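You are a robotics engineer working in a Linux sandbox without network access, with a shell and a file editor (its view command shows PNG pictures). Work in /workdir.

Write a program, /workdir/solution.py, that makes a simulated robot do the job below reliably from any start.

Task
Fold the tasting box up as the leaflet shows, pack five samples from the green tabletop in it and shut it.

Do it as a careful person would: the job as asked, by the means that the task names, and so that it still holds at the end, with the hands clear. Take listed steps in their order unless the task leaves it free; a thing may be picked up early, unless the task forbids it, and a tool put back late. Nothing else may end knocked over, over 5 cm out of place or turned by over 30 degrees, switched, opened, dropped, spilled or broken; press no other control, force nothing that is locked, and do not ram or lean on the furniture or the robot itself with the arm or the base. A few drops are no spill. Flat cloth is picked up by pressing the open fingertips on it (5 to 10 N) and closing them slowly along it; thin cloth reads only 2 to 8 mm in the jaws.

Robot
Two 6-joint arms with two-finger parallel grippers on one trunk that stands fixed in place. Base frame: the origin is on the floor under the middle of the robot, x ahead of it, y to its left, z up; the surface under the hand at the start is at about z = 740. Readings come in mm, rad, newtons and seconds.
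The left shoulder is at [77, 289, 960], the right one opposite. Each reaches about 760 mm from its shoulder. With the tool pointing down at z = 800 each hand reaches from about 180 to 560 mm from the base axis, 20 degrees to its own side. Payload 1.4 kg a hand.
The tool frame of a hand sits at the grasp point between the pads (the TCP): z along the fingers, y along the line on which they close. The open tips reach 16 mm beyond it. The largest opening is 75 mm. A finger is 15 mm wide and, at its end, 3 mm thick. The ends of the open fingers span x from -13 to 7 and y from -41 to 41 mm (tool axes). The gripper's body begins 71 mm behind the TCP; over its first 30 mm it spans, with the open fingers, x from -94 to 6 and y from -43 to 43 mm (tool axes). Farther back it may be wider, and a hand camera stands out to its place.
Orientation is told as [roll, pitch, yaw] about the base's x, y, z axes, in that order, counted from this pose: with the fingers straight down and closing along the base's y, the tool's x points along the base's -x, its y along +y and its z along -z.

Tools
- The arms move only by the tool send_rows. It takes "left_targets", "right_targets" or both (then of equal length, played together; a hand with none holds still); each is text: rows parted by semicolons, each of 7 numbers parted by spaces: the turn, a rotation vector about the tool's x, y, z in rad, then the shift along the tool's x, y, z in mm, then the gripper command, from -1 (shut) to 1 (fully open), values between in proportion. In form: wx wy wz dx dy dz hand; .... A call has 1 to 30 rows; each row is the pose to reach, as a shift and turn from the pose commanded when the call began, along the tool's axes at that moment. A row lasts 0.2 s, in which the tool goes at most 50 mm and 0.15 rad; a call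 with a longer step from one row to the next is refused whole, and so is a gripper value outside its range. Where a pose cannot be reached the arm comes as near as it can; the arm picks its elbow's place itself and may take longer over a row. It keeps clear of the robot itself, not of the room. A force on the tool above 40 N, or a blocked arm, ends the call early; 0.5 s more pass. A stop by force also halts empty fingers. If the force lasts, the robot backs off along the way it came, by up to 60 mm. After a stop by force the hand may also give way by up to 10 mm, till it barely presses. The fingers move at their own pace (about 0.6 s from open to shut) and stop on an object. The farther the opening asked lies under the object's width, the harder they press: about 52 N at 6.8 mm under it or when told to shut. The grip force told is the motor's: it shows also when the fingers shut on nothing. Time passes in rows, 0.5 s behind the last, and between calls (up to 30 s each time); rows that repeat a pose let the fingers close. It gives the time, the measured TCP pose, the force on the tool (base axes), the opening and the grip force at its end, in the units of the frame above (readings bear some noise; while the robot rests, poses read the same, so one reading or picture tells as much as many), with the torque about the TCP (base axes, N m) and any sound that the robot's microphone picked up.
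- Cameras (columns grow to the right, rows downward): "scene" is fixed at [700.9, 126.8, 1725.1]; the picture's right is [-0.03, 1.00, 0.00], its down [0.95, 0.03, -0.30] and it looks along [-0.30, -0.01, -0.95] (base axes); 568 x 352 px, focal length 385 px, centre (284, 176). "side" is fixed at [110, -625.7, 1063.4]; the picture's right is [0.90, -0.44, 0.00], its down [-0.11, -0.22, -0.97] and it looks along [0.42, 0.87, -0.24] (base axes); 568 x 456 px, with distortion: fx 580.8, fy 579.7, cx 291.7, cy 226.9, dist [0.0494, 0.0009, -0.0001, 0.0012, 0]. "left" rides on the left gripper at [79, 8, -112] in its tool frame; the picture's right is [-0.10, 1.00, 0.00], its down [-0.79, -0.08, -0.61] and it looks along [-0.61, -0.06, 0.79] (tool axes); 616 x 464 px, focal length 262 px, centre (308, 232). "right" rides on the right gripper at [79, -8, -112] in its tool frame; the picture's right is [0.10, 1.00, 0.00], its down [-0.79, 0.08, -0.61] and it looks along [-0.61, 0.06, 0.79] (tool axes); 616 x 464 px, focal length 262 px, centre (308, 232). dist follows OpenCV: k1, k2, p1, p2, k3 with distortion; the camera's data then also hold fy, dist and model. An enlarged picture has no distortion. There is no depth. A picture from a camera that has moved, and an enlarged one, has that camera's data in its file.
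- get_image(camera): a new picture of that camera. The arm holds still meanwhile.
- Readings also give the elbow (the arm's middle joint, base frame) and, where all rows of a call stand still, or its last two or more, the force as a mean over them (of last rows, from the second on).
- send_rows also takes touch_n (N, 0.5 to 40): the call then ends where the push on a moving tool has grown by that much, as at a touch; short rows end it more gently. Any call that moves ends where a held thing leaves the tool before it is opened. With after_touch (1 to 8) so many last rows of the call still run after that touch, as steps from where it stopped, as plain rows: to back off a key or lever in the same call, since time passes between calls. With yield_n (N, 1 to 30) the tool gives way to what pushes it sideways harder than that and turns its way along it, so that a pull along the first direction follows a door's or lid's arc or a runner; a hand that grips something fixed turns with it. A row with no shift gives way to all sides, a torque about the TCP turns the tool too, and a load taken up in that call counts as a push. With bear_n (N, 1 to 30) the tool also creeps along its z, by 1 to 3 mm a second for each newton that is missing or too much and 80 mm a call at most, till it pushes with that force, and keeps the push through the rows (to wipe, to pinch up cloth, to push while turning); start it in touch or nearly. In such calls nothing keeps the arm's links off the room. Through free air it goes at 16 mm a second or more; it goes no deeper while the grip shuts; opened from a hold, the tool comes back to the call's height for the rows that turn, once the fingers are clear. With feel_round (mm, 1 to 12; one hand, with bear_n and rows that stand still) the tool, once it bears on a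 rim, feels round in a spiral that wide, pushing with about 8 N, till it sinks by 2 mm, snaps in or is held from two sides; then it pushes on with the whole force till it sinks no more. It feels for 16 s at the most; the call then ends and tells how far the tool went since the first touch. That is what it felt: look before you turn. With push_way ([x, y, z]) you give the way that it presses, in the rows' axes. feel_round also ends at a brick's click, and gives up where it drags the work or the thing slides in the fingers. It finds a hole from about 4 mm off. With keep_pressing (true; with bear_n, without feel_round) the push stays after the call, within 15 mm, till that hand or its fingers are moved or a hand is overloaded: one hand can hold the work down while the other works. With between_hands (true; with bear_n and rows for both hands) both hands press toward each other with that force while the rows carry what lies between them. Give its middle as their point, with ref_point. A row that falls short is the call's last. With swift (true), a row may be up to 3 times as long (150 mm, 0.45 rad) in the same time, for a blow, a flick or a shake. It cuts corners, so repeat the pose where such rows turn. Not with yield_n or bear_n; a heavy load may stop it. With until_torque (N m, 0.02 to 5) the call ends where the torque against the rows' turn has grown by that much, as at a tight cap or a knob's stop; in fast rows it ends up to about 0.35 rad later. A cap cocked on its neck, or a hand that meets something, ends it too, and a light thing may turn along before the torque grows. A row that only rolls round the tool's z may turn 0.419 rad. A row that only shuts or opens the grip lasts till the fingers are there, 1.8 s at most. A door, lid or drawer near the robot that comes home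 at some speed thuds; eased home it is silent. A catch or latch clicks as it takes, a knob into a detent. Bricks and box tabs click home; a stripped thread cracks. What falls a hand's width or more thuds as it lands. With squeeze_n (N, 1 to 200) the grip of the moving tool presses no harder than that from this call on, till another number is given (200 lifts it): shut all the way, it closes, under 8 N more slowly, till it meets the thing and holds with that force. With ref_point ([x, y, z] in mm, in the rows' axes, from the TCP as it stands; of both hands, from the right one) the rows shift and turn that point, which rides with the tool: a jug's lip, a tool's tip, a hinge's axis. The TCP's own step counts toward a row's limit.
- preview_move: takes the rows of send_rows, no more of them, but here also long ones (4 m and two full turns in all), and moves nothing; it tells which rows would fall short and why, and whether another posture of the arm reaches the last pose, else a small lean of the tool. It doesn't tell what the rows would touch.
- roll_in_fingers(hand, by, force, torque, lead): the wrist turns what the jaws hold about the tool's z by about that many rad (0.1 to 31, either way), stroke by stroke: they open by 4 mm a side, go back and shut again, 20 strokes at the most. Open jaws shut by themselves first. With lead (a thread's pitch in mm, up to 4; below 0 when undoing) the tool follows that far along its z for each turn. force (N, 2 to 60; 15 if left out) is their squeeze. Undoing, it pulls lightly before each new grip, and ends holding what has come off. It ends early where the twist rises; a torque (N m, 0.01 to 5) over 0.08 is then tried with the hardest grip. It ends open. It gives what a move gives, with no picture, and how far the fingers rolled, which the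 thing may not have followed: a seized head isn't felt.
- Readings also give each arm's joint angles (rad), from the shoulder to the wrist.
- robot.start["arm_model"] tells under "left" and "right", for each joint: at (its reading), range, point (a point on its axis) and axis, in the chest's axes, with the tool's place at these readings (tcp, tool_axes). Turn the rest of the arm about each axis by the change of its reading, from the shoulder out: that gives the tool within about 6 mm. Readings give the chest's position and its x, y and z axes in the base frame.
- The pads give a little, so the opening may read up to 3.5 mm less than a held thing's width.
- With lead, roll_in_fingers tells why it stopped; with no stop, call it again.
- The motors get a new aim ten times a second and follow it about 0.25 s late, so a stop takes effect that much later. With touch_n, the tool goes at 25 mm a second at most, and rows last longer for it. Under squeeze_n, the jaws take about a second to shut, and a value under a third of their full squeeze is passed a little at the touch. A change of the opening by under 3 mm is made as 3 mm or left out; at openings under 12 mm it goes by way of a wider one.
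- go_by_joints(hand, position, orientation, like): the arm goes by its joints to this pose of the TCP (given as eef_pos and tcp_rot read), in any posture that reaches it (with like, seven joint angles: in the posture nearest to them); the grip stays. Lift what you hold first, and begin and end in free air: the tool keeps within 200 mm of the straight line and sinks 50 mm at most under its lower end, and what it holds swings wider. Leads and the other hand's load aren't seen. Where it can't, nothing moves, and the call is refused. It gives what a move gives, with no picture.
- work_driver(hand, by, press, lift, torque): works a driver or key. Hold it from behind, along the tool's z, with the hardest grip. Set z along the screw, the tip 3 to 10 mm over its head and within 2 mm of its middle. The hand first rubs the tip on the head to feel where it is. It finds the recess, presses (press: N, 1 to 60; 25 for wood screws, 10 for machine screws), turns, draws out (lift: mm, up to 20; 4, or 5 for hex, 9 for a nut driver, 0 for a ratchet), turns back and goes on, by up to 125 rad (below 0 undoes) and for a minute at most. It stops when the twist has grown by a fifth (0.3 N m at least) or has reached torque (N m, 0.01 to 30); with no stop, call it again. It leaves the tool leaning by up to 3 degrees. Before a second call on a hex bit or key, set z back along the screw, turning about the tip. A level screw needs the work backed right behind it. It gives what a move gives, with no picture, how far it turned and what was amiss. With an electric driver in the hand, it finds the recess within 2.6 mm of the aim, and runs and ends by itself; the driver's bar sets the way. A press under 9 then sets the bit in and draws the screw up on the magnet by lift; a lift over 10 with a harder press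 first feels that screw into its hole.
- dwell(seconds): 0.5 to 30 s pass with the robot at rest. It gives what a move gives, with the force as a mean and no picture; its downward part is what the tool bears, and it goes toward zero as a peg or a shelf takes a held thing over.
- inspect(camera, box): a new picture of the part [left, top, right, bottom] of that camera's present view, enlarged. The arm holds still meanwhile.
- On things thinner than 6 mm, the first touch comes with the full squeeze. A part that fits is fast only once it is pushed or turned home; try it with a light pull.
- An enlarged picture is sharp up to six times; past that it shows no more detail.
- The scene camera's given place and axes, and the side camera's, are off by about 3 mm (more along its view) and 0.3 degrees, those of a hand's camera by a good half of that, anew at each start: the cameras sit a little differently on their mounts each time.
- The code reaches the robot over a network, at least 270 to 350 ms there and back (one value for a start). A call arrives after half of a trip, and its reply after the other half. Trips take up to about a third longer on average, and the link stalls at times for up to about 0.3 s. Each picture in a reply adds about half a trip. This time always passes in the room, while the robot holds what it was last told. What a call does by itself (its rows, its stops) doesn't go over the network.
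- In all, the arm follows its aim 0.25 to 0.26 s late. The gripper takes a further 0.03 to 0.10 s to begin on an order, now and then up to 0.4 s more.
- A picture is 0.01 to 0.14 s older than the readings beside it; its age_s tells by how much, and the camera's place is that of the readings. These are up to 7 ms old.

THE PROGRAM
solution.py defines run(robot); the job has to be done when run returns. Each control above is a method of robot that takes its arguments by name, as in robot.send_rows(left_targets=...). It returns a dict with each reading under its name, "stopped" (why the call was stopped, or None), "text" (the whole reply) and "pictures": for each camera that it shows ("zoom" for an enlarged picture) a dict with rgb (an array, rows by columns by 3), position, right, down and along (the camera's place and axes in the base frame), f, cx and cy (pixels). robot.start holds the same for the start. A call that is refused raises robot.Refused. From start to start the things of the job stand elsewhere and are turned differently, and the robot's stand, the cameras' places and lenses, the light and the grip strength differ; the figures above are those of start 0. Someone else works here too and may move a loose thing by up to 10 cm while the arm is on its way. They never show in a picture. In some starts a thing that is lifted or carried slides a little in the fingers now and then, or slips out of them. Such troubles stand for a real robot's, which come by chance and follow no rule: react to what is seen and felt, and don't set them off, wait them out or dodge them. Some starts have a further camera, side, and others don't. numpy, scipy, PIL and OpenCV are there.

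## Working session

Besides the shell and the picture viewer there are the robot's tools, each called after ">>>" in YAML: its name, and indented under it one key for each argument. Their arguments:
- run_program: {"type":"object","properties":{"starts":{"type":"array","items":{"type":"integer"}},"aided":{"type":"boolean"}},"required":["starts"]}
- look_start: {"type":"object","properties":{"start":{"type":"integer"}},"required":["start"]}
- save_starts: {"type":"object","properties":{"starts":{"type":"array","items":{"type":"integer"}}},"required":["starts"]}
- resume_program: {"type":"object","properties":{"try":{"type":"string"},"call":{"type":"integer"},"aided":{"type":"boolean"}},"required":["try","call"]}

Start 0 reads:
t: 0.0
left_eef_pos: [315.9, 102.8, 951.4]
left_tcp_rot: [-0.014, -0.002, -0.01]
left_wrist_force: [-0.4, 0.5, 0.2]
left_wrist_torque: [-0.03, 0.0, -0.02]
left_gripper_width: 75.0
left_grasp_force: 0.1
left_joint angles: [0.578, 0.33, 0.0, 1.552, 1.251, 1.56, 0.569]
left_elbow: [148.0, 242.2, 1209.9]
right_eef_pos: [303.1, -136.5, 978.5]
right_tcp_rot: [0.012, 0.004, 0.009]
right_wrist_force: [-0.3, -0.1, -0.3]
right_wrist_torque: [0.04, 0.01, 0.01]
right_gripper_width: 75.0
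right_grasp_force: 0.1
right_joint angles: [0.513, 0.22, 0.0, 1.587, 1.332, 1.559, 0.504]
right_elbow: [128.0, -261.9, 1218.0]
chest position: [-0.0, 0.0, 959.8]
chest axes: [[1.0, 0.0, 0.0], [0.0, 1.0, 0.0], [0.0, 0.0, 1.0]]
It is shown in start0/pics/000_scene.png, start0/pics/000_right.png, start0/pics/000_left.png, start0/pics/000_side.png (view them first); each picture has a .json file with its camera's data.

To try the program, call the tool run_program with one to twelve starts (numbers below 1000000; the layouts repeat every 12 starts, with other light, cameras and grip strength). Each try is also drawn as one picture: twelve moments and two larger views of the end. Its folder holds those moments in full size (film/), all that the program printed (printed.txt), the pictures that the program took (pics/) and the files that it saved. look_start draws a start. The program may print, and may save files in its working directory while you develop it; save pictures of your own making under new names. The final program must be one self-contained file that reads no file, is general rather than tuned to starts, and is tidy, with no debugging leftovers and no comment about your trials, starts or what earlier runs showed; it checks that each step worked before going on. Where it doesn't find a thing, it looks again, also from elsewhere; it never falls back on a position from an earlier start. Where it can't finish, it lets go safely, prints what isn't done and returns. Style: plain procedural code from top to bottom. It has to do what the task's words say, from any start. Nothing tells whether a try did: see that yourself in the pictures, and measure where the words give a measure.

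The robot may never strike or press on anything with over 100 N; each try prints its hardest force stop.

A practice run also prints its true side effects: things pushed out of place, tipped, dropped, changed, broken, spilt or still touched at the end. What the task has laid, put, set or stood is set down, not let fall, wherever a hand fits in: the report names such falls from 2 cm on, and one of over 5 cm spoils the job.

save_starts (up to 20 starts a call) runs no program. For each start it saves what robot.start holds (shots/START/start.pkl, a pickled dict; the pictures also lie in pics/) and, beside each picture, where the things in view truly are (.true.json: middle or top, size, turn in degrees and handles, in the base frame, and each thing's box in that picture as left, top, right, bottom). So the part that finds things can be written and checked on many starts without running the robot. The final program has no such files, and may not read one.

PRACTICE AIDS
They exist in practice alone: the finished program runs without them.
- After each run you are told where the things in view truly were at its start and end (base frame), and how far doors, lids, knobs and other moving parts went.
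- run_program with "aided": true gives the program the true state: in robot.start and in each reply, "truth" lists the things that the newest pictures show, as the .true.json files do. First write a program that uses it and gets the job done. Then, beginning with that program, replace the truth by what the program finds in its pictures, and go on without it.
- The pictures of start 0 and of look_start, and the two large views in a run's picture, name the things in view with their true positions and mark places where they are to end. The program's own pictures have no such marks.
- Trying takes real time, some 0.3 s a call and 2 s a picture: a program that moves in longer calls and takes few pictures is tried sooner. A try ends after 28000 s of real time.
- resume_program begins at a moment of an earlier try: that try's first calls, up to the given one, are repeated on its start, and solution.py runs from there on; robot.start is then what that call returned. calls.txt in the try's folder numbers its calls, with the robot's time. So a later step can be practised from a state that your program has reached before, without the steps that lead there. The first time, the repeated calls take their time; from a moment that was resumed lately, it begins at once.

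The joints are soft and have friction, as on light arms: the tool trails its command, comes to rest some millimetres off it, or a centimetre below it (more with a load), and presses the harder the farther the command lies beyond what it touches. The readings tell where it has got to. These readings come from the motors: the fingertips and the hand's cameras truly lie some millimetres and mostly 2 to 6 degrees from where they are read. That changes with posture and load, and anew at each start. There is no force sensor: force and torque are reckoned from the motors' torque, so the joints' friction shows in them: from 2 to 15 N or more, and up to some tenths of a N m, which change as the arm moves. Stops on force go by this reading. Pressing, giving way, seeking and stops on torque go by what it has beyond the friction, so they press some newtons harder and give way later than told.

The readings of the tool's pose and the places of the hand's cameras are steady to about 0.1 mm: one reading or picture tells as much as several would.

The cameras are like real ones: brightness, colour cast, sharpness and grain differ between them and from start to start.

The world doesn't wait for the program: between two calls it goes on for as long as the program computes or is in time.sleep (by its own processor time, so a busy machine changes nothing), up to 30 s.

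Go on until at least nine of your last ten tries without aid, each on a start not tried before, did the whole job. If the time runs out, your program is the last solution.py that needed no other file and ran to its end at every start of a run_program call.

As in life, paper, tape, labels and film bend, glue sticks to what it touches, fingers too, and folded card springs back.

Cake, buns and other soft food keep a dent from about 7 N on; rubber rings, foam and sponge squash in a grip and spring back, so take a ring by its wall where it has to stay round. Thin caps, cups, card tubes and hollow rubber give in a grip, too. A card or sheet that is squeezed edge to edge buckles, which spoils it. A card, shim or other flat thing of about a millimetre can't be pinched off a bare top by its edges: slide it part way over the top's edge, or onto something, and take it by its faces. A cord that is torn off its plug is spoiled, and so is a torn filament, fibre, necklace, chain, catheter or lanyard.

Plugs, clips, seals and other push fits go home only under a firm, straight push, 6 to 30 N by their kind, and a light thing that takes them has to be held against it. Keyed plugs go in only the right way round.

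```bash
cd /workdir; ls -laR . | head -50; cat start0/pics/*.json; nproc; free -g; python3 --version
```

```text
.:
total 16
drwxr-xr-x  4 agent agent 4096 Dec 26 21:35 .
drwxr-xr-x 22 root  root  4096 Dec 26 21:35 ..
drwxr-xr-x  2 agent agent 4096 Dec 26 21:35 pics
drwxr-xr-x  3 agent agent 4096 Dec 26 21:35 start0

./pics:
total 8
drwxr-xr-x 2 agent agent 4096 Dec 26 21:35 .
drwxr-xr-x 4 agent agent 4096 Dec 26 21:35 ..

./start0:
total 12
drwxr-xr-x 3 agent agent 4096 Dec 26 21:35 .
drwxr-xr-x 4 agent agent 4096 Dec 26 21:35 ..
drwxr-xr-x 2 agent agent 4096 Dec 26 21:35 pics

./start0/pics:
total 1496
drwxr-xr-x 2 agent agent   4096 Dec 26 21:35 .
drwxr-xr-x 3 agent agent   4096 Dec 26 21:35 ..
-rw-r--r-- 1 agent agent    196 Jan  1  1970 000_left.json
-rw-r--r-- 1 agent agent 422377 Jan  1  1970 000_left.png
-rw-r--r-- 1 agent agent    195 Jan  1  1970 000_right.json
-rw-r--r-- 1 agent agent 377650 Jan  1  1970 000_right.png
-rw-r--r-- 1 agent agent    195 Jan  1  1970 000_scene.json
-rw-r--r-- 1 agent agent 290370 Jan  1  1970 000_scene.png
-rw-r--r-- 1 agent agent    274 Jan  1  1970 000_side.json
-rw-r--r-- 1 agent agent 406357 Jan  1  1970 000_side.png
{"position": [236.3, 112.5, 1064.2], "right": [0.1079, 0.994, -0.0132], "down": [0.7854, -0.0771, 0.6142], "along": [0.6095, -0.0767, -0.789], "f": 261.9, "cx": 308.0, "cy": 232.0, "age_s": 0.047}{"position": [225.1, -146.9, 1090.8], "right": [-0.1046, 0.9945, 0.012], "down": [0.7884, 0.0755, 0.6105], "along": [0.6062, 0.0733, -0.792], "f": 261.9, "cx": 308.0, "cy": 232.0, "age_s": 0.017}{"position": [700.9, 126.8, 1725.1], "right": [-0.0273, 0.9996, 0.0], "down": [0.9532, 0.026, -0.3013], "along": [-0.3012, -0.0082, -0.9535], "f": 385.1, "cx": 284.0, "cy": 176.0, "age_s": 0.073}{"position": [110.0, -625.7, 1063.4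], "right": [0.8996, -0.4366, 0.0], "down": [-0.1052, -0.2168, -0.9705], "along": [0.4238, 0.8731, -0.241], "f": 580.8, "cx": 291.7, "cy": 226.9, "fy": 579.7, "dist": [0.0494, 0.0009, -0.0001, 0.0012, 0], "model": "radial", "age_s": 0.075}2
               total        used        free      shared  buff/cache   available
Mem:               3           0           3           0           0           3
Swap:              0           0           0
Python 3.13.15
```

View /workdir/start0/pics/000_scene.png

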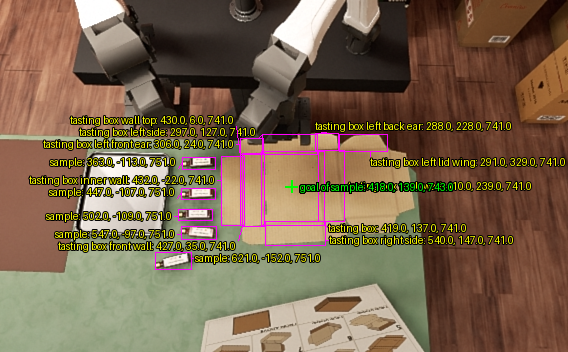

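View /workdir/start0/pics/000_right.png

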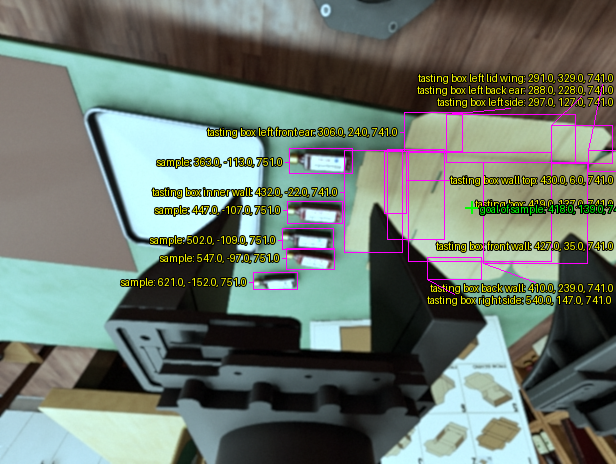

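View /workdir/start0/pics/000_left.png

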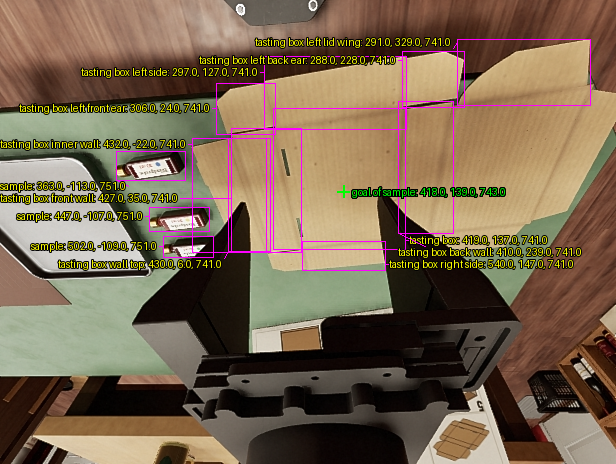

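View /workdir/start0/pics/000_side.png

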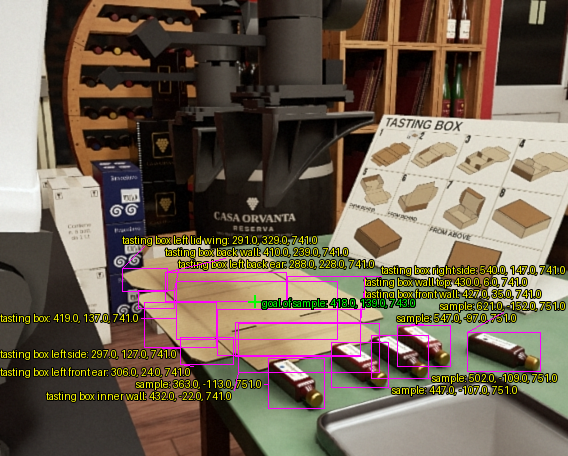

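>>> save_starts:
  starts: [0,1,2,3,4,5,6,7,8,9,10,11]

```text
shots/0: start.pkl, pics/000_scene.true.json, pics/000_right.true.json, pics/000_left.true.json, pics/000_side.true.json
shots/1: start.pkl, pics/000_scene.true.json, pics/000_right.true.json, pics/000_left.true.json, pics/000_side.true.json
shots/2: start.pkl, pics/000_scene.true.json, pics/000_right.true.json, pics/000_left.true.json, pics/000_side.true.json
shots/3: start.pkl, pics/000_scene.true.json, pics/000_right.true.json, pics/000_left.true.json, pics/000_side.true.json
shots/4: start.pkl, pics/000_scene.true.json, pics/000_right.true.json, pics/000_left.true.json, pics/000_side.true.json
shots/5: start.pkl, pics/000_scene.true.json, pics/000_right.true.json, pics/000_left.true.json, pics/000_side.true.json
shots/6: start.pkl, pics/000_scene.true.json, pics/000_right.true.json, pics/000_left.true.json, pics/000_side.true.json
shots/7: start.pkl, pics/000_scene.true.json, pics/000_right.true.json, pics/000_left.true.json, pics/000_side.true.json
shots/8: start.pkl, pics/000_scene.true.json, pics/000_right.true.json, pics/000_left.true.json, pics/000_side.true.json
shots/9: start.pkl, pics/000_scene.true.json, pics/000_right.true.json, pics/000_left.true.json, pics/000_side.true.json
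shots/10: start.pkl, pics/000_scene.true.json, pics/000_right.true.json, pics/000_left.true.json, pics/000_side.true.json
shots/11: start.pkl, pics/000_scene.true.json, pics/000_right.true.json, pics/000_left.true.json, pics/000_side.true.json
```

```bash
cd /workdir; ls shots/0 shots/0/pics; cat shots/0/pics/000_scene.true.json; echo; python3 -c "
import pickle
s=pickle.load(open('shots/0/start.pkl','rb'))
for k,v in s.items():
    if k=='pictures': print(k,{c:{kk:(vv.shape if kk=='rgb' else vv) for kk,vv in p.items()} for c,p in v.items()})
    else: print(k,v)
"; pip list 2>/dev/null
```

```text
shots/0:
pics
start.pkl

shots/0/pics:
000_left.json
000_left.png
000_left.true.json
000_right.json
000_right.png
000_right.true.json
000_scene.json
000_scene.png
000_scene.true.json
000_side.json
000_side.png
000_side.true.json
{"time_s": 0.0, "things": [{"name": "tasting box", "centre": [419.0, 137.0, 741.0], "size": [193.0, 153.0, 3.0], "yaw": 5.0, "tilt": 0, "foot_top_z": [740.0, 743.0], "box": [261, 151, 324, 225]}, {"name": "sample", "centre": [547.0, -97.0, 751.0], "size": [84.0, 25.0, 22.0], "yaw": -93.0, "tilt": 0, "foot_top_z": [740.0, 762.0], "box": [181, 226, 216, 239]}, {"name": "tasting box inside", "top": [418.0, 139.0, 743.0], "size": [166.0, 116.0], "yaw": 5.0}, {"name": "sample", "centre": [363.0, -113.0, 751.0], "size": [84.0, 25.0, 22.0], "yaw": -84.0, "tilt": 0, "foot_top_z": [740.0, 762.0], "box": [182, 157, 215, 169]}, {"name": "sample", "centre": [502.0, -109.0, 751.0], "size": [84.0, 25.0, 22.0], "yaw": -87.0, "tilt": 0, "foot_top_z": [740.0, 762.0], "box": [178, 209, 212, 220]}, {"name": "sample", "centre": [447.0, -107.0, 751.0], "size": [84.0, 25.0, 22.0], "yaw": -86.0, "tilt": 0, "foot_top_z": [740.0, 762.0], "box": [181, 188, 215, 199]}, {"name":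 "sample", "centre": [621.0, -152.0, 751.0], "size": [84.0, 25.0, 22.0], "yaw": -75.0, "tilt": 0, "foot_top_z": [740.0, 762.0], "box": [155, 252, 191, 269]}, {"name": "tasting box left side", "centre": [297.0, 127.0, 741.0], "moves": "turns", "axis": [-0.08, 1.0, 0.0], "pivot": [322.0, 129.0, 741.0], "now": -0.0, "shut_open": [90.0, 0.0], "box": [262, 134, 317, 154]}, {"name": "tasting box left front ear", "centre": [306.0, 24.0, 741.0], "handles": [[318.0, 3.0, 741.0]], "moves": "turns", "axis": [-1.0, -0.08, 0.0], "pivot": [302.0, 54.0, 741.0], "now": -0.0, "shut_open": [90.0, 0.0], "box": [240, 138, 263, 154]}, {"name": "tasting box left back ear", "centre": [288.0, 228.0, 741.0], "handles": [[297.0, 251.0, 741.0]], "moves": "turns", "axis": [1.0, 0.08, 0.0], "pivot": [290.0, 200.0, 741.0], "now": 0.0, "shut_open": [90.0, 0.0], "box": [315, 133, 338, 150]}, {"name": "tasting box front wall", "centre": [427.0, 35.0, 741.0], "moves": "turns", "axis": [-1.0, -0.08, 0.0], "pivot": [425.0, 61.0, 741.0], "now": -0.0, "shut_open": [90.0, 0.0], "box": [242, 153, 264, 226]}, {"name": "tasting box wall top", "centre": [430.0, 6.0, 741.0], "moves": "turns", "axis": [-1.0, -0.08, 0.0], "pivot": [429.0, 10.0, 741.0], "now": 0.0, "shut_open": [90.0, 0.0], "box": [240, 156, 244, 225]}, {"name": "tasting box back wall", "centre": [410.0, 239.0, 741.0], "moves": "turns", "axis": [1.0, 0.08, 0.0], "pivot": [412.0, 213.0, 741.0], "now": 0.0, "shut_open": [90.0, 0.0], "box": [318, 150, 344, 221]}, {"name": "tasting box inner wall", "centre": [432.0, -22.0, 741.0], "handles": [[433.0, -39.0, 741.0]], "moves": "turns", "axis": [-1.0, -0.08, 0.0], "pivot": [430.0, 3.0, 741.0], "now": 0.0, "shut_open": [90.0, 0.0], "box": [221, 156, 242, 225]}, {"name": "tasting box left lid wing", "centre":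 [291.0, 329.0, 741.0], "handles": [[274.0, 340.0, 741.0]], "moves": "turns", "axis": [-0.08, 1.0, 0.0], "pivot": [310.0, 328.0, 741.0], "now": 0.0, "shut_open": [90.0, 0.0], "box": [339, 134, 387, 151]}, {"name": "tasting box right side", "centre": [540.0, 147.0, 741.0], "moves": "turns", "axis": [0.08, -1.0, 0.0], "pivot": [515.0, 145.0, 741.0], "now": -0.0, "shut_open": [90.0, 0.0], "box": [265, 221, 325, 245]}]}
stopped None
text t: 0.0
left_eef_pos: [315.9, 102.8, 951.4]
left_tcp_rot: [-0.014, -0.002, -0.01]
left_wrist_force: [-0.4, 0.5, 0.2]
left_wrist_torque: [-0.03, 0.0, -0.02]
left_gripper_width: 75.0
left_grasp_force: 0.1
left_joint angles: [0.578, 0.33, 0.0, 1.552, 1.251, 1.56, 0.569]
left_elbow: [148.0, 242.2, 1209.9]
right_eef_pos: [303.1, -136.5, 978.5]
right_tcp_rot: [0.012, 0.004, 0.009]
right_wrist_force: [-0.3, -0.1, -0.3]
right_wrist_torque: [0.04, 0.01, 0.01]
right_gripper_width: 75.0
right_grasp_force: 0.1
right_joint angles: [0.513, 0.22, 0.0, 1.587, 1.332, 1.559, 0.504]
right_elbow: [128.0, -261.9, 1218.0]
chest position: [-0.0, 0.0, 959.8]
chest axes: [[1.0, 0.0, 0.0], [0.0, 1.0, 0.0], [0.0, 0.0, 1.0]]
t 0.0
left_eef_pos [315.9, 102.8, 951.4]
left_tcp_rot [-0.014, -0.002, -0.01]
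left_wrist_force [-0.4, 0.5, 0.2]
left_wrist_torque [-0.03, 0.0, -0.02]
left_gripper_width 75.0
left_grasp_force 0.1
left_joint angles [0.578, 0.33, 0.0, 1.552, 1.251, 1.56, 0.569]
left_elbow [148.0, 242.2, 1209.9]
right_eef_pos [303.1, -136.5, 978.5]
right_tcp_rot [0.012, 0.004, 0.009]
right_wrist_force [-0.3, -0.1, -0.3]
right_wrist_torque [0.04, 0.01, 0.01]
right_gripper_width 75.0
right_grasp_force 0.1
right_joint angles [0.513, 0.22, 0.0, 1.587, 1.332, 1.559, 0.504]
right_elbow [128.0, -261.9, 1218.0]
chest position [-0.0, 0.0, 959.8]
chest axes [[1.0, 0.0, 0.0], [0.0, 1.0, 0.0], [0.0, 0.0, 1.0]]
pictures {'scene': {'position': array([ 700.9,  126.8, 1725.1]), 'right': array([-0.0273,  0.9996,  0.    ]), 'down': array([ 0.9532,  0.026 , -0.3013]), 'along': array([-0.3012, -0.0082, -0.9535]), 'f': 385.1, 'cx': 284.0, 'cy': 176.0, 'age_s': 0.073, 'rgb': (352, 568, 3)}, 'right': {'position': array([ 225.1, -146.9, 1090.8]), 'right': array([-0.1046,  0.9945,  0.012 ]), 'down': array([0.7884, 0.0755, 0.6105]), 'along': array([ 0.6062,  0.0733, -0.792 ]), 'f': 261.9, 'cx': 308.0, 'cy': 232.0, 'age_s': 0.017, 'rgb': (464, 616, 3)}, 'left': {'position': array([ 236.3,  112.5, 1064.2]), 'right': array([ 0.1079,  0.994 , -0.0132]), 'down': array([ 0.7854, -0.0771,  0.6142]), 'along': array([ 0.6095, -0.0767, -0.789 ]), 'f': 261.9, 'cx': 308.0, 'cy': 232.0, 'age_s': 0.047, 'rgb': (464, 616, 3)}, 'side': {'position': array([ 110. , -625.7, 1063.4]), 'right': array([ 0.8996, -0.4366,  0.    ]), 'down': array([-0.1052, -0.2168, -0.9705]), 'along': array([ 0.4238,  0.8731, -0.241 ]), 'f': 580.8, 'cx': 291.7, 'cy': 226.9, 'fy': 579.7, 'dist': array([ 0.0494,  0.0009, -0.0001,  0.0012,  0.    ]), 'model': 'radial', 'age_s': 0.075, 'rgb': (456, 568, 3)}}
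arm_model {'left': {'at': [0.57823, 0.32969, 0.0, 1.55247, 1.25123, 1.5605, 0.56828], 'range': [[-2.58309, 3.01942], [-1.53589, 2.05949], [0.0, 0.0], [0.03491, 3.05433], [-1.53589, 1.53589], [0.03491, 3.10669], [-2.05949, 2.05949]], 'point': [[60.0, 300.0, -40.9], [76.7, 289.0, 0.0], [76.7, 289.0, 0.0], [148.3, 242.3, 249.8], [359.0, 104.9, 231.9], [392.6, 83.0, 158.2], [359.6, 104.1, 122.6]], 'axis': [[0.0, 0.0, -1.0], [0.5465, 0.8375, 0.0], [0.0, 0.0, 0.0], [0.5465, 0.8375, 0.0], [0.5465, 0.8375, 0.0], [0.8374, -0.5465, 0.0083], [-0.0013, 0.0131, 0.9999]], 'slides': [False, False, False, False, False, False, False], 'tcp': [315.8, 102.8, -8.5], 'tool_axes': [[-1.0, 0.01, -0.0015], [0.01, 0.9999, -0.0131], [0.0013, -0.0131, -0.9999]]}, 'right': {'at': [0.51278, 0.21956, 0.0, 1.5872, 1.33169, 1.55893, 0.5051], 'range': [[-2.58309, 3.01942], [-1.53589, 2.05949], [0.0, 0.0], [0.03491, 3.05433], [-1.53589, 1.53589], [0.03491, 3.10669], [-2.05949, 2.05949]], 'point': [[60.0, -300.0, -40.9], [77.4, -290.2, 0.0], [77.4, -290.2, 0.0], [127.5, -262.0, 257.7], [347.3, -138.2, 258.7], [381.9, -118.7, 184.9], [347.4, -137.7, 149.4]], 'axis': [[0.0, 0.0, 1.0], [-0.4907, 0.8713, 0.0], [0.0, 0.0, 0.0], [-0.4907, 0.8713, 0.0], [-0.4907, 0.8713, 0.0], [-0.8713, -0.4907, -0.0032], [-0.003, 0.012, -0.9999]], 'slides': [False, False, False, False, False, False, False], 'tcp': [303.0, -136.4, 18.6], 'tool_axes': [[-1.0, -0.0079, 0.003], [-0.0078, 0.9999, 0.012], [-0.003, 0.012, -0.9999]]}}
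```

```bash
cd /workdir; python3 -c "
from PIL import Image
ims=[Image.open(f'shots/{i}/pics/000_scene.png') for i in range(12)]
print([im.size for im in ims])
W,H=568,352
M=Image.new('RGB',(W*3,H*4))
for i,im in enumerate(ims): M.paste(im,((i%3)*W,(i//3)*H))
M.save('/tmp/scenes.png')
ims=[Image.open(f'shots/{i}/pics/000_side.png') for i in range(12)]
W,H=568,456
M=Image.new('RGB',(W*3,H*4))
for i,im in enumerate(ims): M.paste(im,((i%3)*W,(i//3)*H))
M.save('/tmp/sides.png')
"; python3 -c "import numpy,scipy,cv2,PIL;print(numpy.__version__,scipy.__version__,cv2.__version__,PIL.__version__)"; python3 -c "import matplotlib" ; python3 -c "import mujoco"; which gcc g++ cc
```

```text
[(568, 352), (568, 352), (568, 352), (568, 352), (568, 352), (568, 352), (568, 352), (568, 352), (568, 352), (568, 352), (568, 352), (568, 352)]
2.3.5 1.16.1 4.12.0 12.3.0Traceback (most recent call last):
  File "<string>", line 1, in <module>
    import matplotlib
ModuleNotFoundError: No module named 'matplotlib'
which: no gcc in (/usr/local/sbin:/usr/local/bin:/usr/sbin:/usr/bin:/sbin:/bin)
which: no g++ in (/usr/local/sbin:/usr/local/bin:/usr/sbin:/usr/bin:/sbin:/bin)
which: no cc in (/usr/local/sbin:/usr/local/bin:/usr/sbin:/usr/bin:/sbin:/bin)
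```

View /tmp/scenes.png

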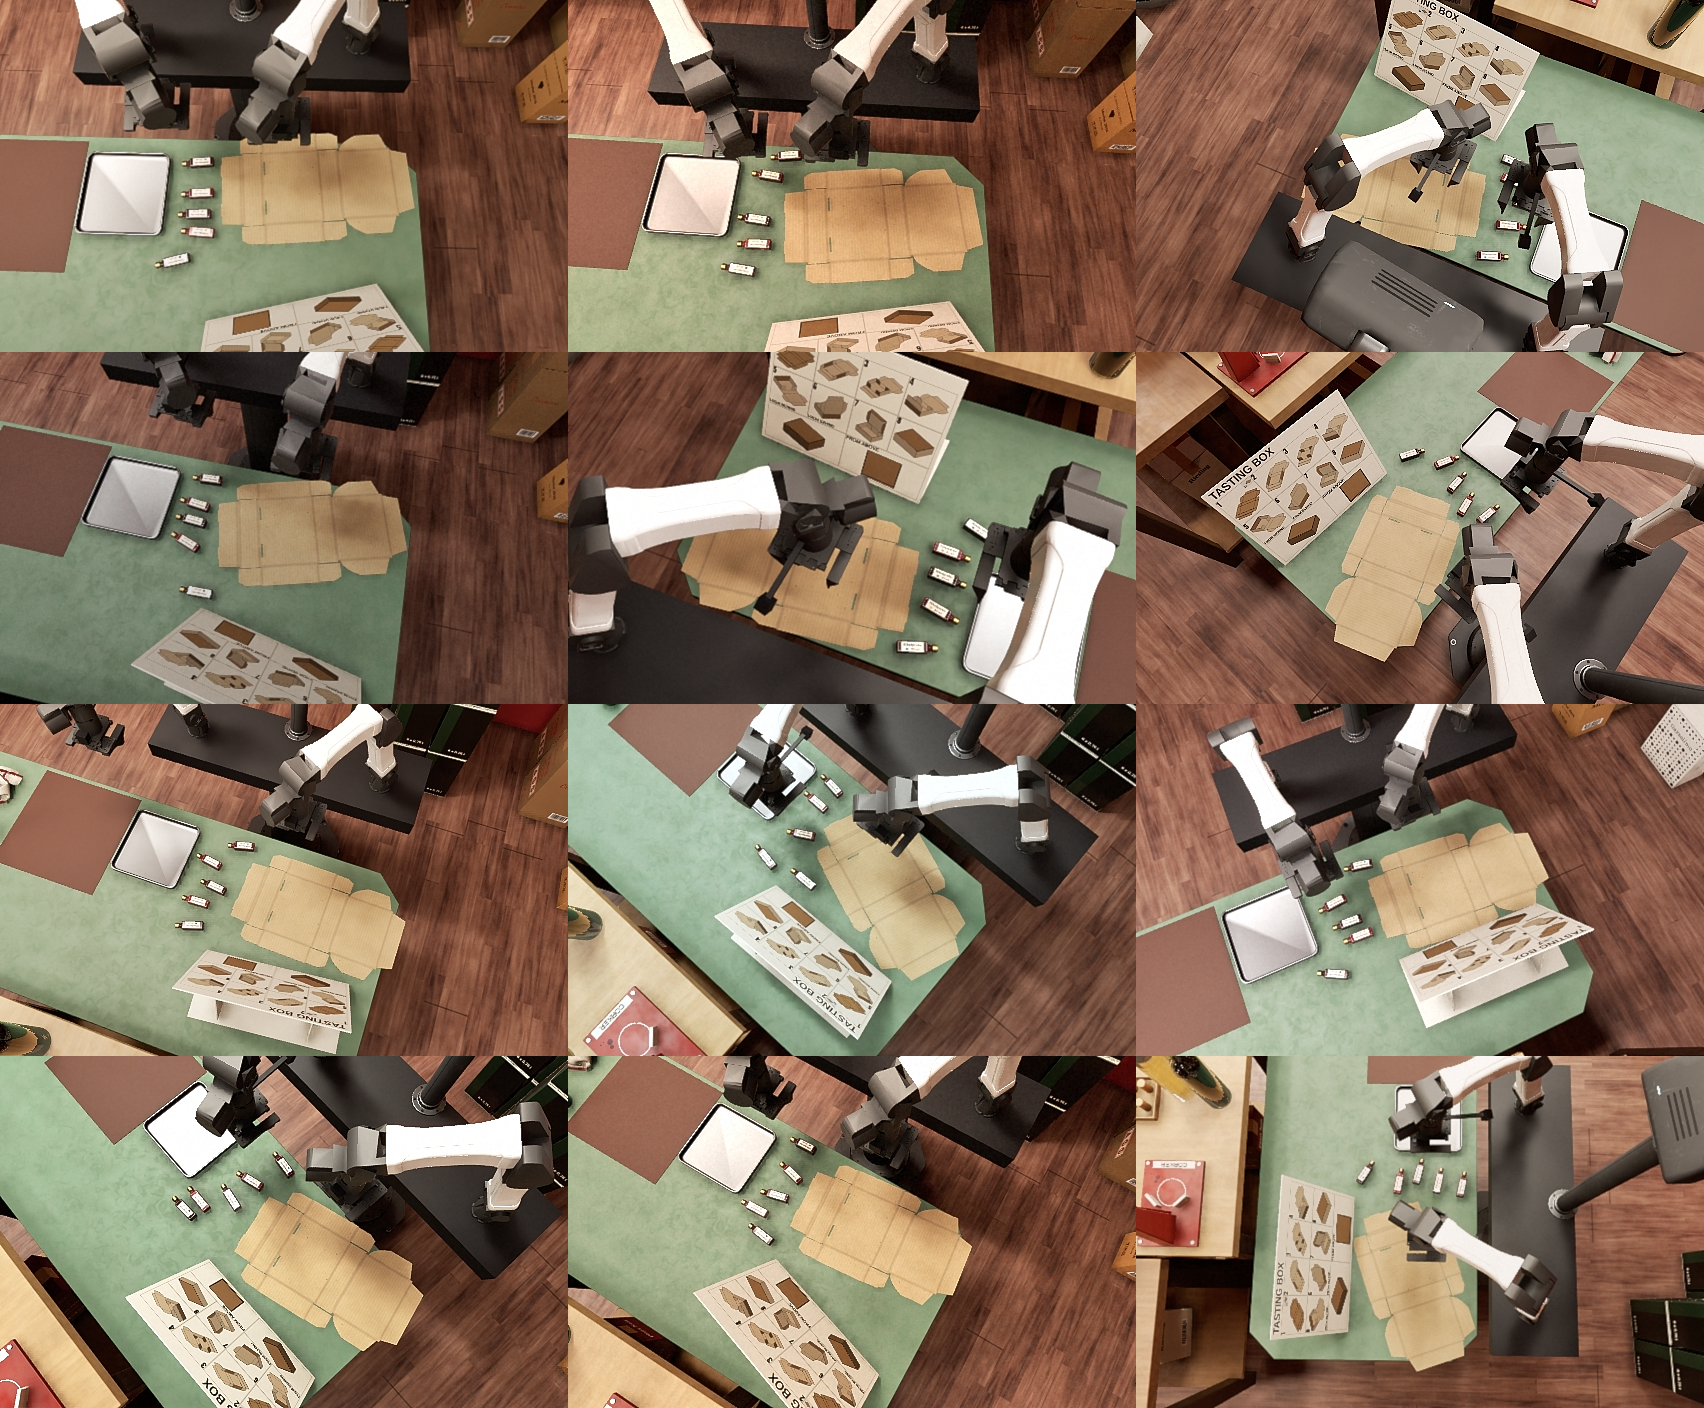

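View /tmp/sides.png

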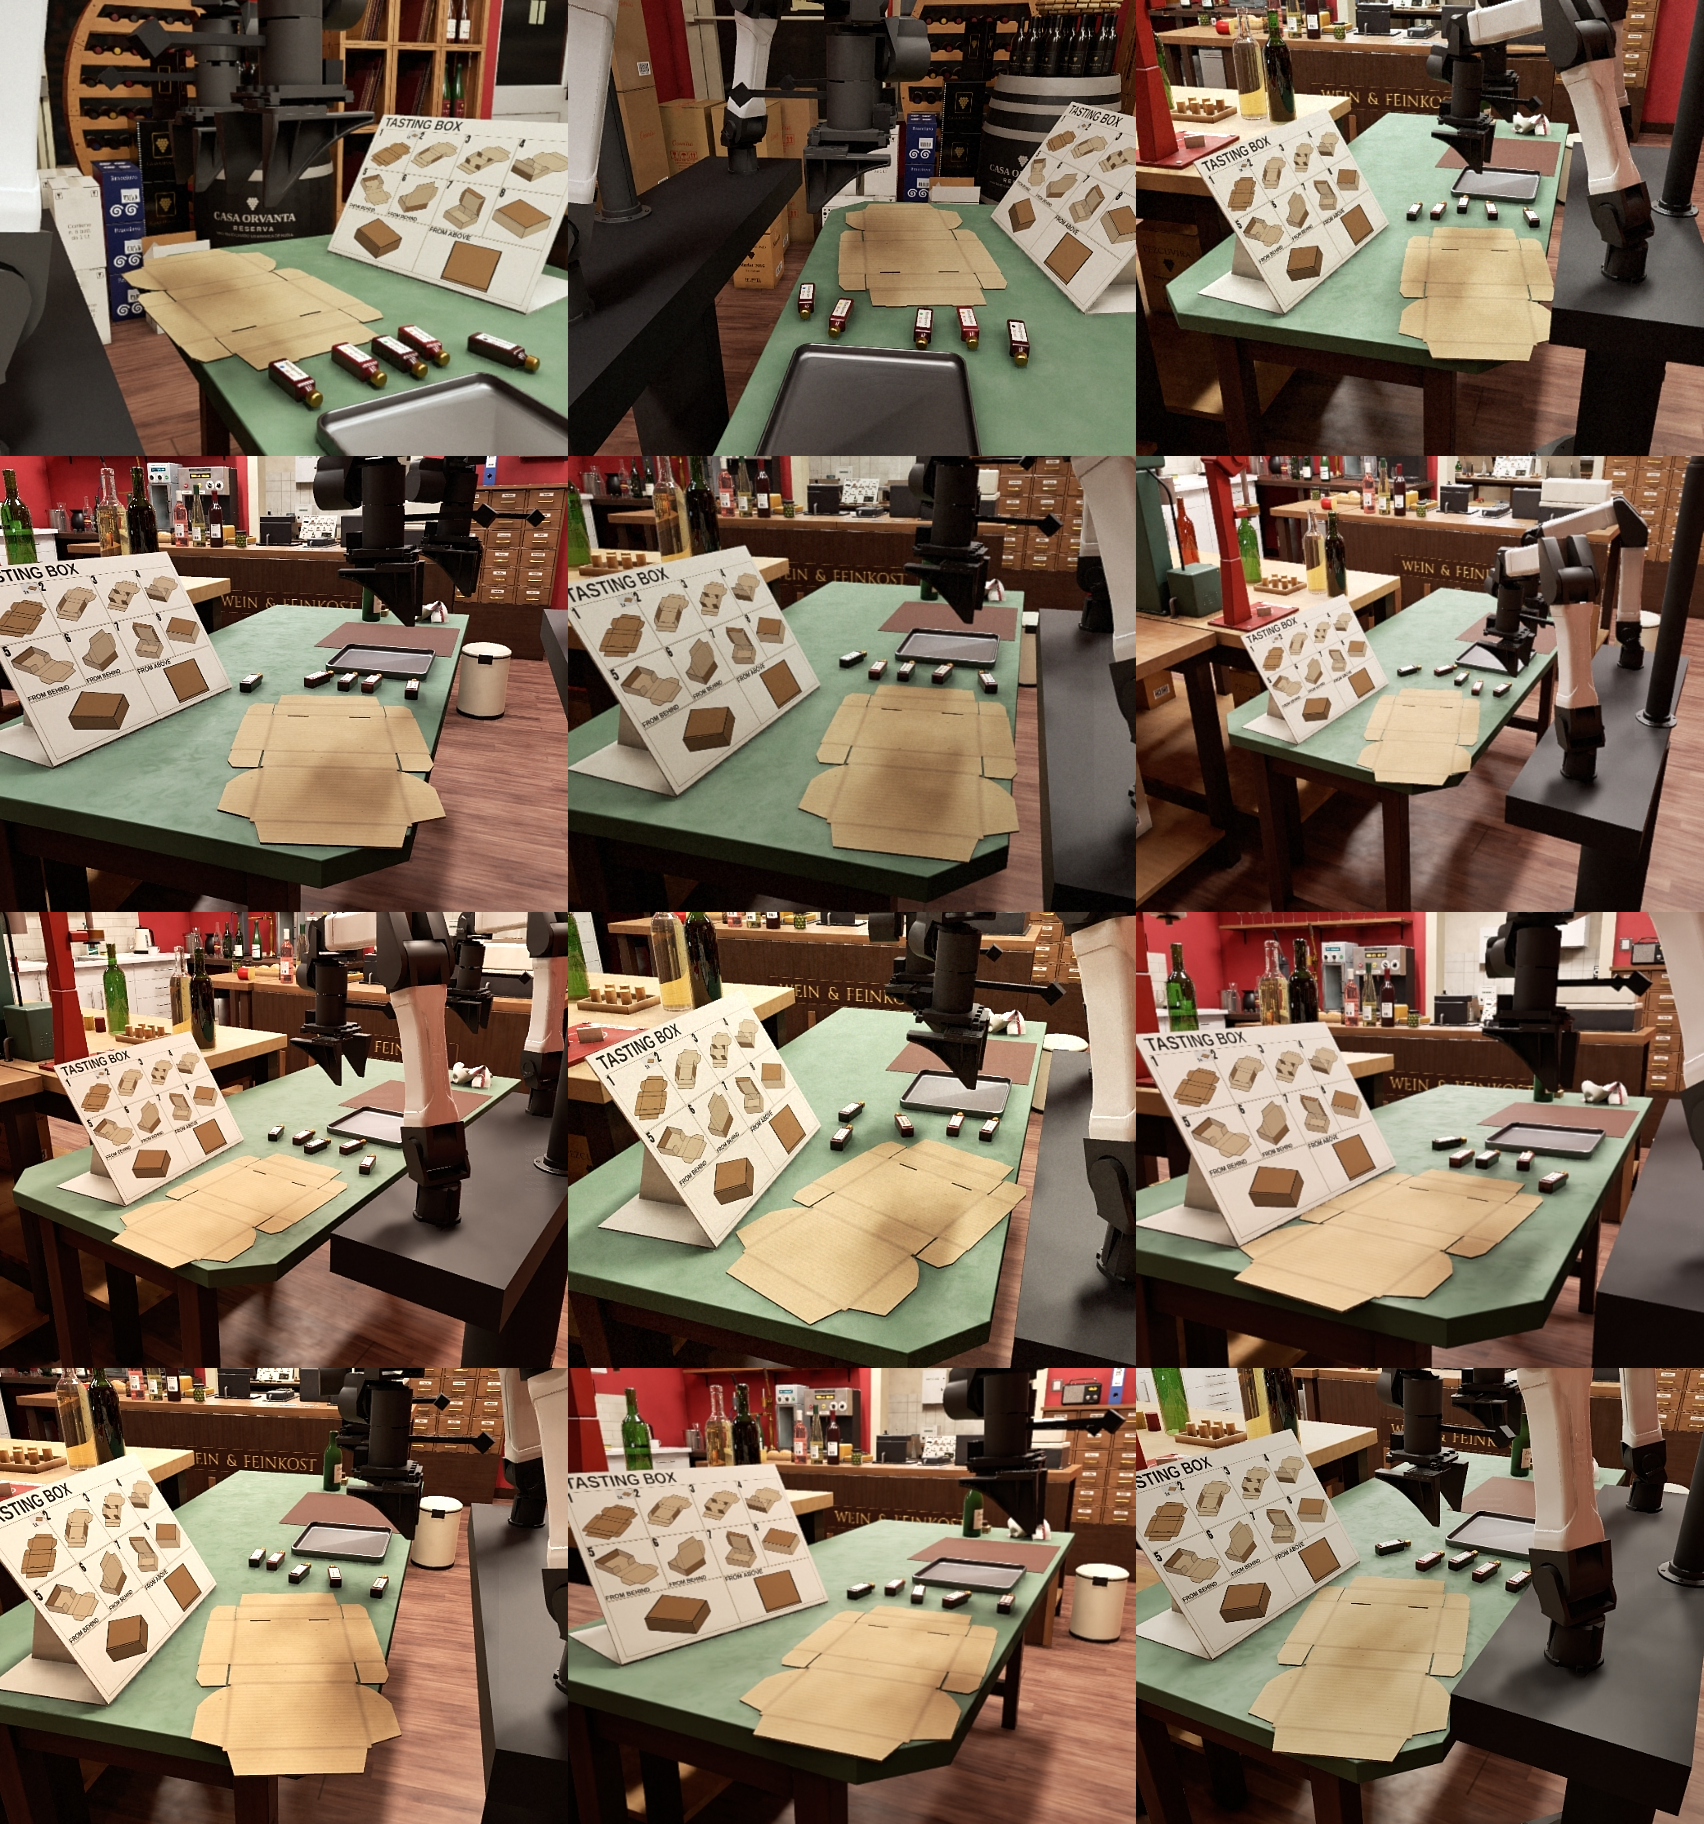

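```bash
cd /workdir; python3 -c "import mujoco; print(mujoco.__version__)"; python3 - <<'E'
import json,pickle,glob
import numpy as np
for i in range(12):
    s=pickle.load(open(f'shots/{i}/start.pkl','rb'))
    T={}
    sam=set()
    for c in ['scene','left','right','side']:
        try: j=json.load(open(f'shots/{i}/pics/000_{c}.true.json'))
        except: continue
        for t in j['things']:
            if t['name']=='sample': sam.add((tuple(t['centre'][:2]),t['yaw']))
            else: T[t['name']]=t
    b=T['tasting box']
    print(i,b['centre'],b['size'],b['yaw'],'L',s['left_eef_pos'],'R',s['right_eef_pos'],s['chest position'])
    print('    ',sorted(sam))
    print('    ',[k for k in T])
    print('    ', {c:(np.round(p['position']).tolist(),p['f'],p['rgb'].shape) for c,p in s['pictures'].items() if c in('scene','side')}, s['pictures']['left']['f'])
E
cat > solution.py <<'E'
import numpy as np
from PIL import Image
def run(robot):
    r=robot.inspect(camera='side',box=[0,70,250,330])
    r=robot.inspect(camera='side',box=[0,110,130,240])
    r=robot.inspect(camera='side',box=[100,90,230,220])
    r=robot.inspect(camera='side',box=[40,190,240,310])
    r=robot.inspect(camera='scene',box=[220,120,440,320])
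    print(r['text'])
E
```

```text
3.10.0
0 [419.0, 137.0, 741.0] [193.0, 153.0, 3.0] 5.0 L [315.9, 102.8, 951.4] R [303.1, -136.5, 978.5] [-0.0, 0.0, 959.8]
     [((363.0, -113.0), -84.0), ((447.0, -107.0), -86.0), ((502.0, -109.0), -87.0), ((547.0, -97.0), -93.0), ((621.0, -152.0), -75.0)]
     ['tasting box', 'tasting box inside', 'tasting box left side', 'tasting box left front ear', 'tasting box left back ear', 'tasting box front wall', 'tasting box wall top', 'tasting box back wall', 'tasting box inner wall', 'tasting box left lid wing', 'tasting box right side']
     {'scene': ([701.0, 127.0, 1725.0], 385.1, (352, 568, 3)), 'side': ([110.0, -626.0, 1063.0], 580.8, (456, 568, 3))} 261.9
1 [448.0, 135.0, 741.0] [193.0, 153.0, 3.0] 7.0 L [318.3, 94.3, 951.4] R [308.5, -121.6, 951.0] [0.0, -0.1, 960.0]
     [((277.0, -69.0), -82.0), ((337.0, -111.0), -96.0), ((459.0, -127.0), -95.0), ((523.0, -116.0), -88.0), ((586.0, -145.0), -96.0)]
     ['tasting box', 'tasting box inside', 'tasting box left side', 'tasting box left front ear', 'tasting box left back ear', 'tasting box front wall', 'tasting box wall top', 'tasting box inner wall', 'tasting box back wall', 'salver', 'tasting box left lid wing']
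     {'scene': ([727.0, 141.0, 1720.0], 391.7, (352, 568, 3)), 'side': ([430.0, -708.0, 1139.0], 471.5, (456, 568, 3))} 261.9
2 [327.0, 119.0, 741.0] [193.0, 153.0, 3.0] 11.0 L [324.3, 70.2, 952.9] R [300.3, -141.4, 998.8] [0.0, -0.0, 959.8]
     [((242.0, -139.0), -70.0), ((339.0, -158.0), -73.0), ((410.0, -180.0), -86.0), ((460.0, -127.0), -93.0), ((515.0, -108.0), -90.0)]
     ['tasting box', 'tasting box inside', 'tasting box front wall', 'tasting box wall top', 'tasting box inner wall', 'tasting box left side', 'tasting box left front ear', 'tasting box right side', 'tasting box right front ear', 'tasting box back wall', 'tasting box left back ear']
     {'scene': ([-13.0, -38.0, 2048.0], 483.6, (352, 568, 3)), 'side': ([153.0, 1215.0, 1332.0], 611.5, (456, 568, 3))} 261.9
3 [504.0, 191.0, 741.0] [193.0, 153.0, 3.0] 16.0 L [380.0, 205.9, 951.2] R [320.8, -84.9, 951.5] [0.0, -0.0, 959.9]
     [((406.0, -59.0), -86.0), ((486.0, -72.0), -96.0), ((535.0, -68.0), -94.0), ((596.0, -65.0), -109.0), ((719.0, 3.0), -88.0)]
     ['tasting box', 'tasting box inside', 'tasting box left back ear', 'tasting box left side', 'tasting box back wall', 'tasting box left lid wing', 'tasting box left front ear', 'tasting box lid', 'tasting box front wall', 'tasting box wall top', 'tasting box inner wall']
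     {'scene': ([857.0, 258.0, 1701.0], 381.1, (352, 568, 3)), 'side': ([282.0, 994.0, 1086.0], 555.2, (456, 568, 3))} 261.9
4 [342.0, -18.0, 741.0] [193.0, 153.0, 3.0] 6.0 L [272.2, -13.6, 954.1] R [307.9, -330.5, 1025.6] [-0.2, 0.0, 959.9]
     [((251.0, -246.0), -72.0), ((338.0, -270.0), -101.0), ((412.0, -264.0), -92.0), ((471.0, -257.0), -91.0), ((540.0, -306.0), -108.0)]
     ['tasting box', 'tasting box inside', 'tasting box left side', 'tasting box left back ear', 'tasting box left front ear', 'tasting box back wall', 'tasting box front wall', 'tasting box wall top', 'tasting box inner wall', 'tasting box right side', 'tasting box left lid wing']
     {'scene': ([86.0, -167.0, 1713.0], 463.7, (352, 568, 3)), 'side': ([209.0, 784.0, 1144.0], 544.9, (456, 568, 3))} 261.9
5 [530.0, 31.0, 741.0] [193.0, 153.0, 3.0] 20.0 L [267.3, 48.9, 952.7] R [307.8, -246.7, 950.4] [-0.1, -0.2, 960.0]
     [((395.0, -220.0), -100.0), ((467.0, -202.0), -81.0), ((535.0, -242.0), -89.0), ((606.0, -278.0), -116.0), ((710.0, -226.0), -119.0)]
     ['tasting box', 'tasting box inside', 'tasting box left back ear', 'tasting box left side', 'tasting box left lid wing', 'tasting box left front ear', 'tasting box back wall', 'tasting box lid', 'salver', 'tasting box inner wall', 'tasting box wall top']
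     {'scene': ([320.0, 196.0, 1715.0], 334.9, (352, 568, 3)), 'side': ([-123.0, 1350.0, 1523.0], 611.5, (456, 568, 3))} 261.9
6 [487.0, 185.0, 741.0] [193.0, 153.0, 3.0] -1.0 L [309.8, 124.0, 1005.2] R [269.1, -455.6, 1011.1] [-0.1, 0.0, 960.3]
     [((355.0, -50.0), -76.0), ((435.0, -125.0), -100.0), ((509.0, -81.0), -97.0), ((570.0, -114.0), -87.0), ((646.0, -100.0), -72.0)]
     ['tasting box', 'tasting box inside', 'tasting box left front ear', 'tasting box left side', 'tasting box left back ear', 'tasting box front wall', 'tasting box wall top', 'tasting box inner wall', 'tasting box back wall', 'salver', 'tasting box left lid wing']
     {'scene': ([919.0, 286.0, 2132.0], 483.6, (352, 568, 3)), 'side': ([-228.0, 1091.0, 1285.0], 611.5, (456, 568, 3))} 261.9
7 [348.0, 45.0, 741.0] [193.0, 153.0, 3.0] -21.0 L [271.2, 20.9, 952.1] R [369.4, -254.9, 951.1] [0.3, 0.1, 960.0]
     [((256.0, -227.0), -97.0), ((323.0, -228.0), -91.0), ((423.0, -194.0), -61.0), ((516.0, -102.0), -88.0), ((540.0, -226.0), -100.0)]
     ['tasting box', 'tasting box inside', 'tasting box left front ear', 'tasting box front wall', 'tasting box left side', 'tasting box wall top', 'tasting box inner wall', 'salver', 'tasting box left back ear', 'tasting box right front ear', 'tasting box back wall']
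     {'scene': ([616.0, 170.0, 2095.0], 483.6, (352, 568, 3)), 'side': ([166.0, 837.0, 1236.0], 586.3, (456, 568, 3))} 261.9
8 [470.0, 35.0, 742.0] [193.0, 153.0, 3.0] -5.0 L [272.6, 12.4, 952.0] R [337.1, -260.6, 950.3] [-0.0, 0.2, 959.8]
     [((316.0, -150.0), -101.0), ((394.0, -260.0), -84.0), ((462.0, -241.0), -93.0), ((510.0, -228.0), -93.0), ((577.0, -328.0), -118.0)]
     ['tasting box', 'tasting box inside', 'tasting box left side', 'tasting box left front ear', 'tasting box left back ear', 'tasting box inner wall', 'salver', 'tasting box front wall', 'tasting box wall top', 'tasting box back wall', 'tasting box left lid wing']
     {'scene': ([853.0, -195.0, 2059.0], 483.6, (352, 568, 3)), 'side': ([111.0, 838.0, 1060.0], 611.5, (456, 568, 3))} 261.9
9 [452.0, 96.0, 741.0] [193.0, 153.0, 3.0] 17.0 L [271.0, 42.1, 951.8] R [333.9, -209.4, 973.7] [-0.1, -0.0, 960.0]
     [((330.0, -149.0), -96.0), ((431.0, -176.0), -74.0), ((503.0, -174.0), -99.0), ((573.0, -230.0), -91.0), ((619.0, -237.0), -87.0)]
     ['tasting box', 'tasting box inside', 'tasting box left side', 'tasting box left back ear', 'tasting box left front ear', 'tasting box back wall', 'tasting box left lid wing', 'tasting box front wall', 'tasting box wall top', 'salver', 'tasting box inner wall']
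     {'scene': ([572.0, 136.0, 1774.0], 377.5, (352, 568, 3)), 'side': ([243.0, 872.0, 1207.0], 544.3, (456, 568, 3))} 261.9
10 [499.0, 162.0, 741.0] [193.0, 153.0, 3.0] 6.0 L [309.8, 120.2, 951.3] R [355.1, -169.9, 950.9] [0.0, -0.0, 960.1]
     [((379.0, -109.0), -89.0), ((472.0, -94.0), -104.0), ((554.0, -96.0), -76.0), ((616.0, -125.0), -87.0), ((669.0, -68.0), -97.0)]
     ['tasting box', 'tasting box inside', 'tasting box left side', 'tasting box left front ear', 'tasting box left back ear', 'salver', 'tasting box front wall', 'tasting box wall top', 'tasting box back wall', 'tasting box left lid wing', 'tasting box inner wall']
     {'scene': ([714.0, 248.0, 1743.0], 357.1, (352, 568, 3)), 'side': ([198.0, 923.0, 1070.0], 545.4, (456, 568, 3))} 261.9
11 [405.0, 178.0, 741.0] [193.0, 153.0, 3.0] 19.0 L [309.6, 120.1, 951.1] R [300.9, -140.5, 1020.4] [0.1, -0.1, 960.1]
     [((239.0, -81.0), -101.0), ((314.0, -92.0), -101.0), ((377.0, -121.0), -103.0), ((440.0, -89.0), -99.0), ((547.0, -116.0), -121.0)]
     ['tasting box', 'tasting box inside', 'tasting box left side', 'tasting box left front ear', 'tasting box left back ear', 'tasting box front wall', 'tasting box wall top', 'tasting box back wall', 'tasting box inner wall', 'tasting box left lid wing', 'tasting box right side']
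     {'scene': ([374.0, 253.0, 2122.0], 441.0, (352, 568, 3)), 'side': ([-29.0, 883.0, 1241.0], 559.8, (456, 568, 3))} 261.9
```

>>> run_program:
  starts: [10]
  aided: true

```text
start 10: the program ran to its end; ended at 3 s after 5 calls; force stops 0; side effects: none; picture: runs/002_start10/film.png
truly, at the start (base frame, mm): tasting box middle [499.0, 162.0, 741.0], turned 6.0 degrees; sample middle [616.0, -125.0, 751.0], turned -87.0 degrees; tasting box inside top [499.0, 164.0, 743.0], turned 6.0 degrees; sample middle [379.0, -109.0, 751.0], turned -89.0 degrees; sample middle [472.0, -94.0, 751.0], turned -104.0 degrees; sample middle [554.0, -96.0, 751.0], turned -76.0 degrees; sample middle [669.0, -68.0, 751.0], turned -97.0 degrees; tasting box left side middle [378.0, 150.0, 741.0], turned to -0.0 degrees (shut 90.0, open 0.0); tasting box left front ear middle [388.0, 48.0, 741.0], turned to -0.0 degrees (shut 90.0, open 0.0); tasting box left back ear middle [368.0, 251.0, 741.0], turned to 0.0 degrees (shut 90.0, open 0.0); salver middle [500.0, -298.0, 750.0], turned -90.0 degrees; tasting box front wall middle [509.0, 60.0, 741.0], turned to -0.0 degrees (shut 90.0, open 0.0); tasting box wall top middle [512.0, 32.0, 741.0], turned to 0.0 degrees (shut 90.0, open 0.0); tasting box back wall middle [489.0, 264.0, 741.0], turned to 0.0 degrees (shut 90.0, open 0.0); tasting box left lid wing middle [368.0, 353.0, 741.0], turned to 0.0 degrees (shut 90.0, open 0.0); tasting box inner wall middle [515.0, 3.0, 741.0], turned to 0.0 degrees (shut 90.0, open 0.0)
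truly, at the end (base frame, mm): tasting box middle [499.0, 162.0, 741.0], turned 6.0 degrees; sample middle [616.0, -125.0, 751.0], turned -87.0 degrees; tasting box inside top [499.0, 164.0, 743.0], turned 6.0 degrees; sample middle [379.0, -109.0, 751.0], turned -89.0 degrees; sample middle [472.0, -94.0, 751.0], turned -104.0 degrees; sample middle [554.0, -96.0, 751.0], turned -76.0 degrees; sample middle [669.0, -68.0, 751.0], turned -97.0 degrees; tasting box left side middle [378.0, 150.0, 741.0], turned to -0.0 degrees (shut 90.0, open 0.0); tasting box left front ear middle [388.0, 48.0, 741.0], turned to -0.0 degrees (shut 90.0, open 0.0); tasting box left back ear middle [368.0, 251.0, 741.0], turned to 0.0 degrees (shut 90.0, open 0.0); salver middle [500.0, -298.0, 750.0], turned -90.0 degrees; tasting box front wall middle [509.0, 60.0, 741.0], turned to -0.0 degrees (shut 90.0, open 0.0); tasting box wall top middle [512.0, 32.0, 741.0], turned to 0.0 degrees (shut 90.0, open 0.0); tasting box back wall middle [489.0, 264.0, 741.0], turned to 0.0 degrees (shut 90.0, open 0.0); tasting box left lid wing middle [368.0, 353.0, 741.0], turned to 0.0 degrees (shut 90.0, open 0.0); tasting box inner wall middle [515.0, 3.0, 741.0], turned to 0.0 degrees (shut 90.0, open 0.0)
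truly, parts that move: tasting box left side turns from 90 (shut) to 0 (open) degrees: -0 at the start, -0 to -0 on the way, -0 at the end; tasting box left front ear turns from 90 (shut) to 0 (open) degrees: -0 at the start, -0 to -0 on the way, -0 at the end; tasting box left back ear turns from 90 (shut) to 0 (open) degrees: 0 at the start, 0 to 0 on the way, 0 at the end; tasting box front wall turns from 90 (shut) to 0 (open) degrees: -0 at the start, -0 to -0 on the way, -0 at the end; tasting box wall top turns from 90 (shut) to 0 (open) degrees: 0 at the start, 0 to 0 on the way, 0 at the end; tasting box back wall turns from 90 (shut) to 0 (open) degrees: 0 at the start, 0 to 0 on the way, 0 at the end; tasting box left lid wing turns from 90 (shut) to 0 (open) degrees: 0 at the start, 0 to 0 on the way, 0 at the end; tasting box inner wall turns from 90 (shut) to 0 (open) degrees: 0 at the start, 0 to 0 on the way, 0 at the end
1.76 times; it has an f, cx and cy of its own
```

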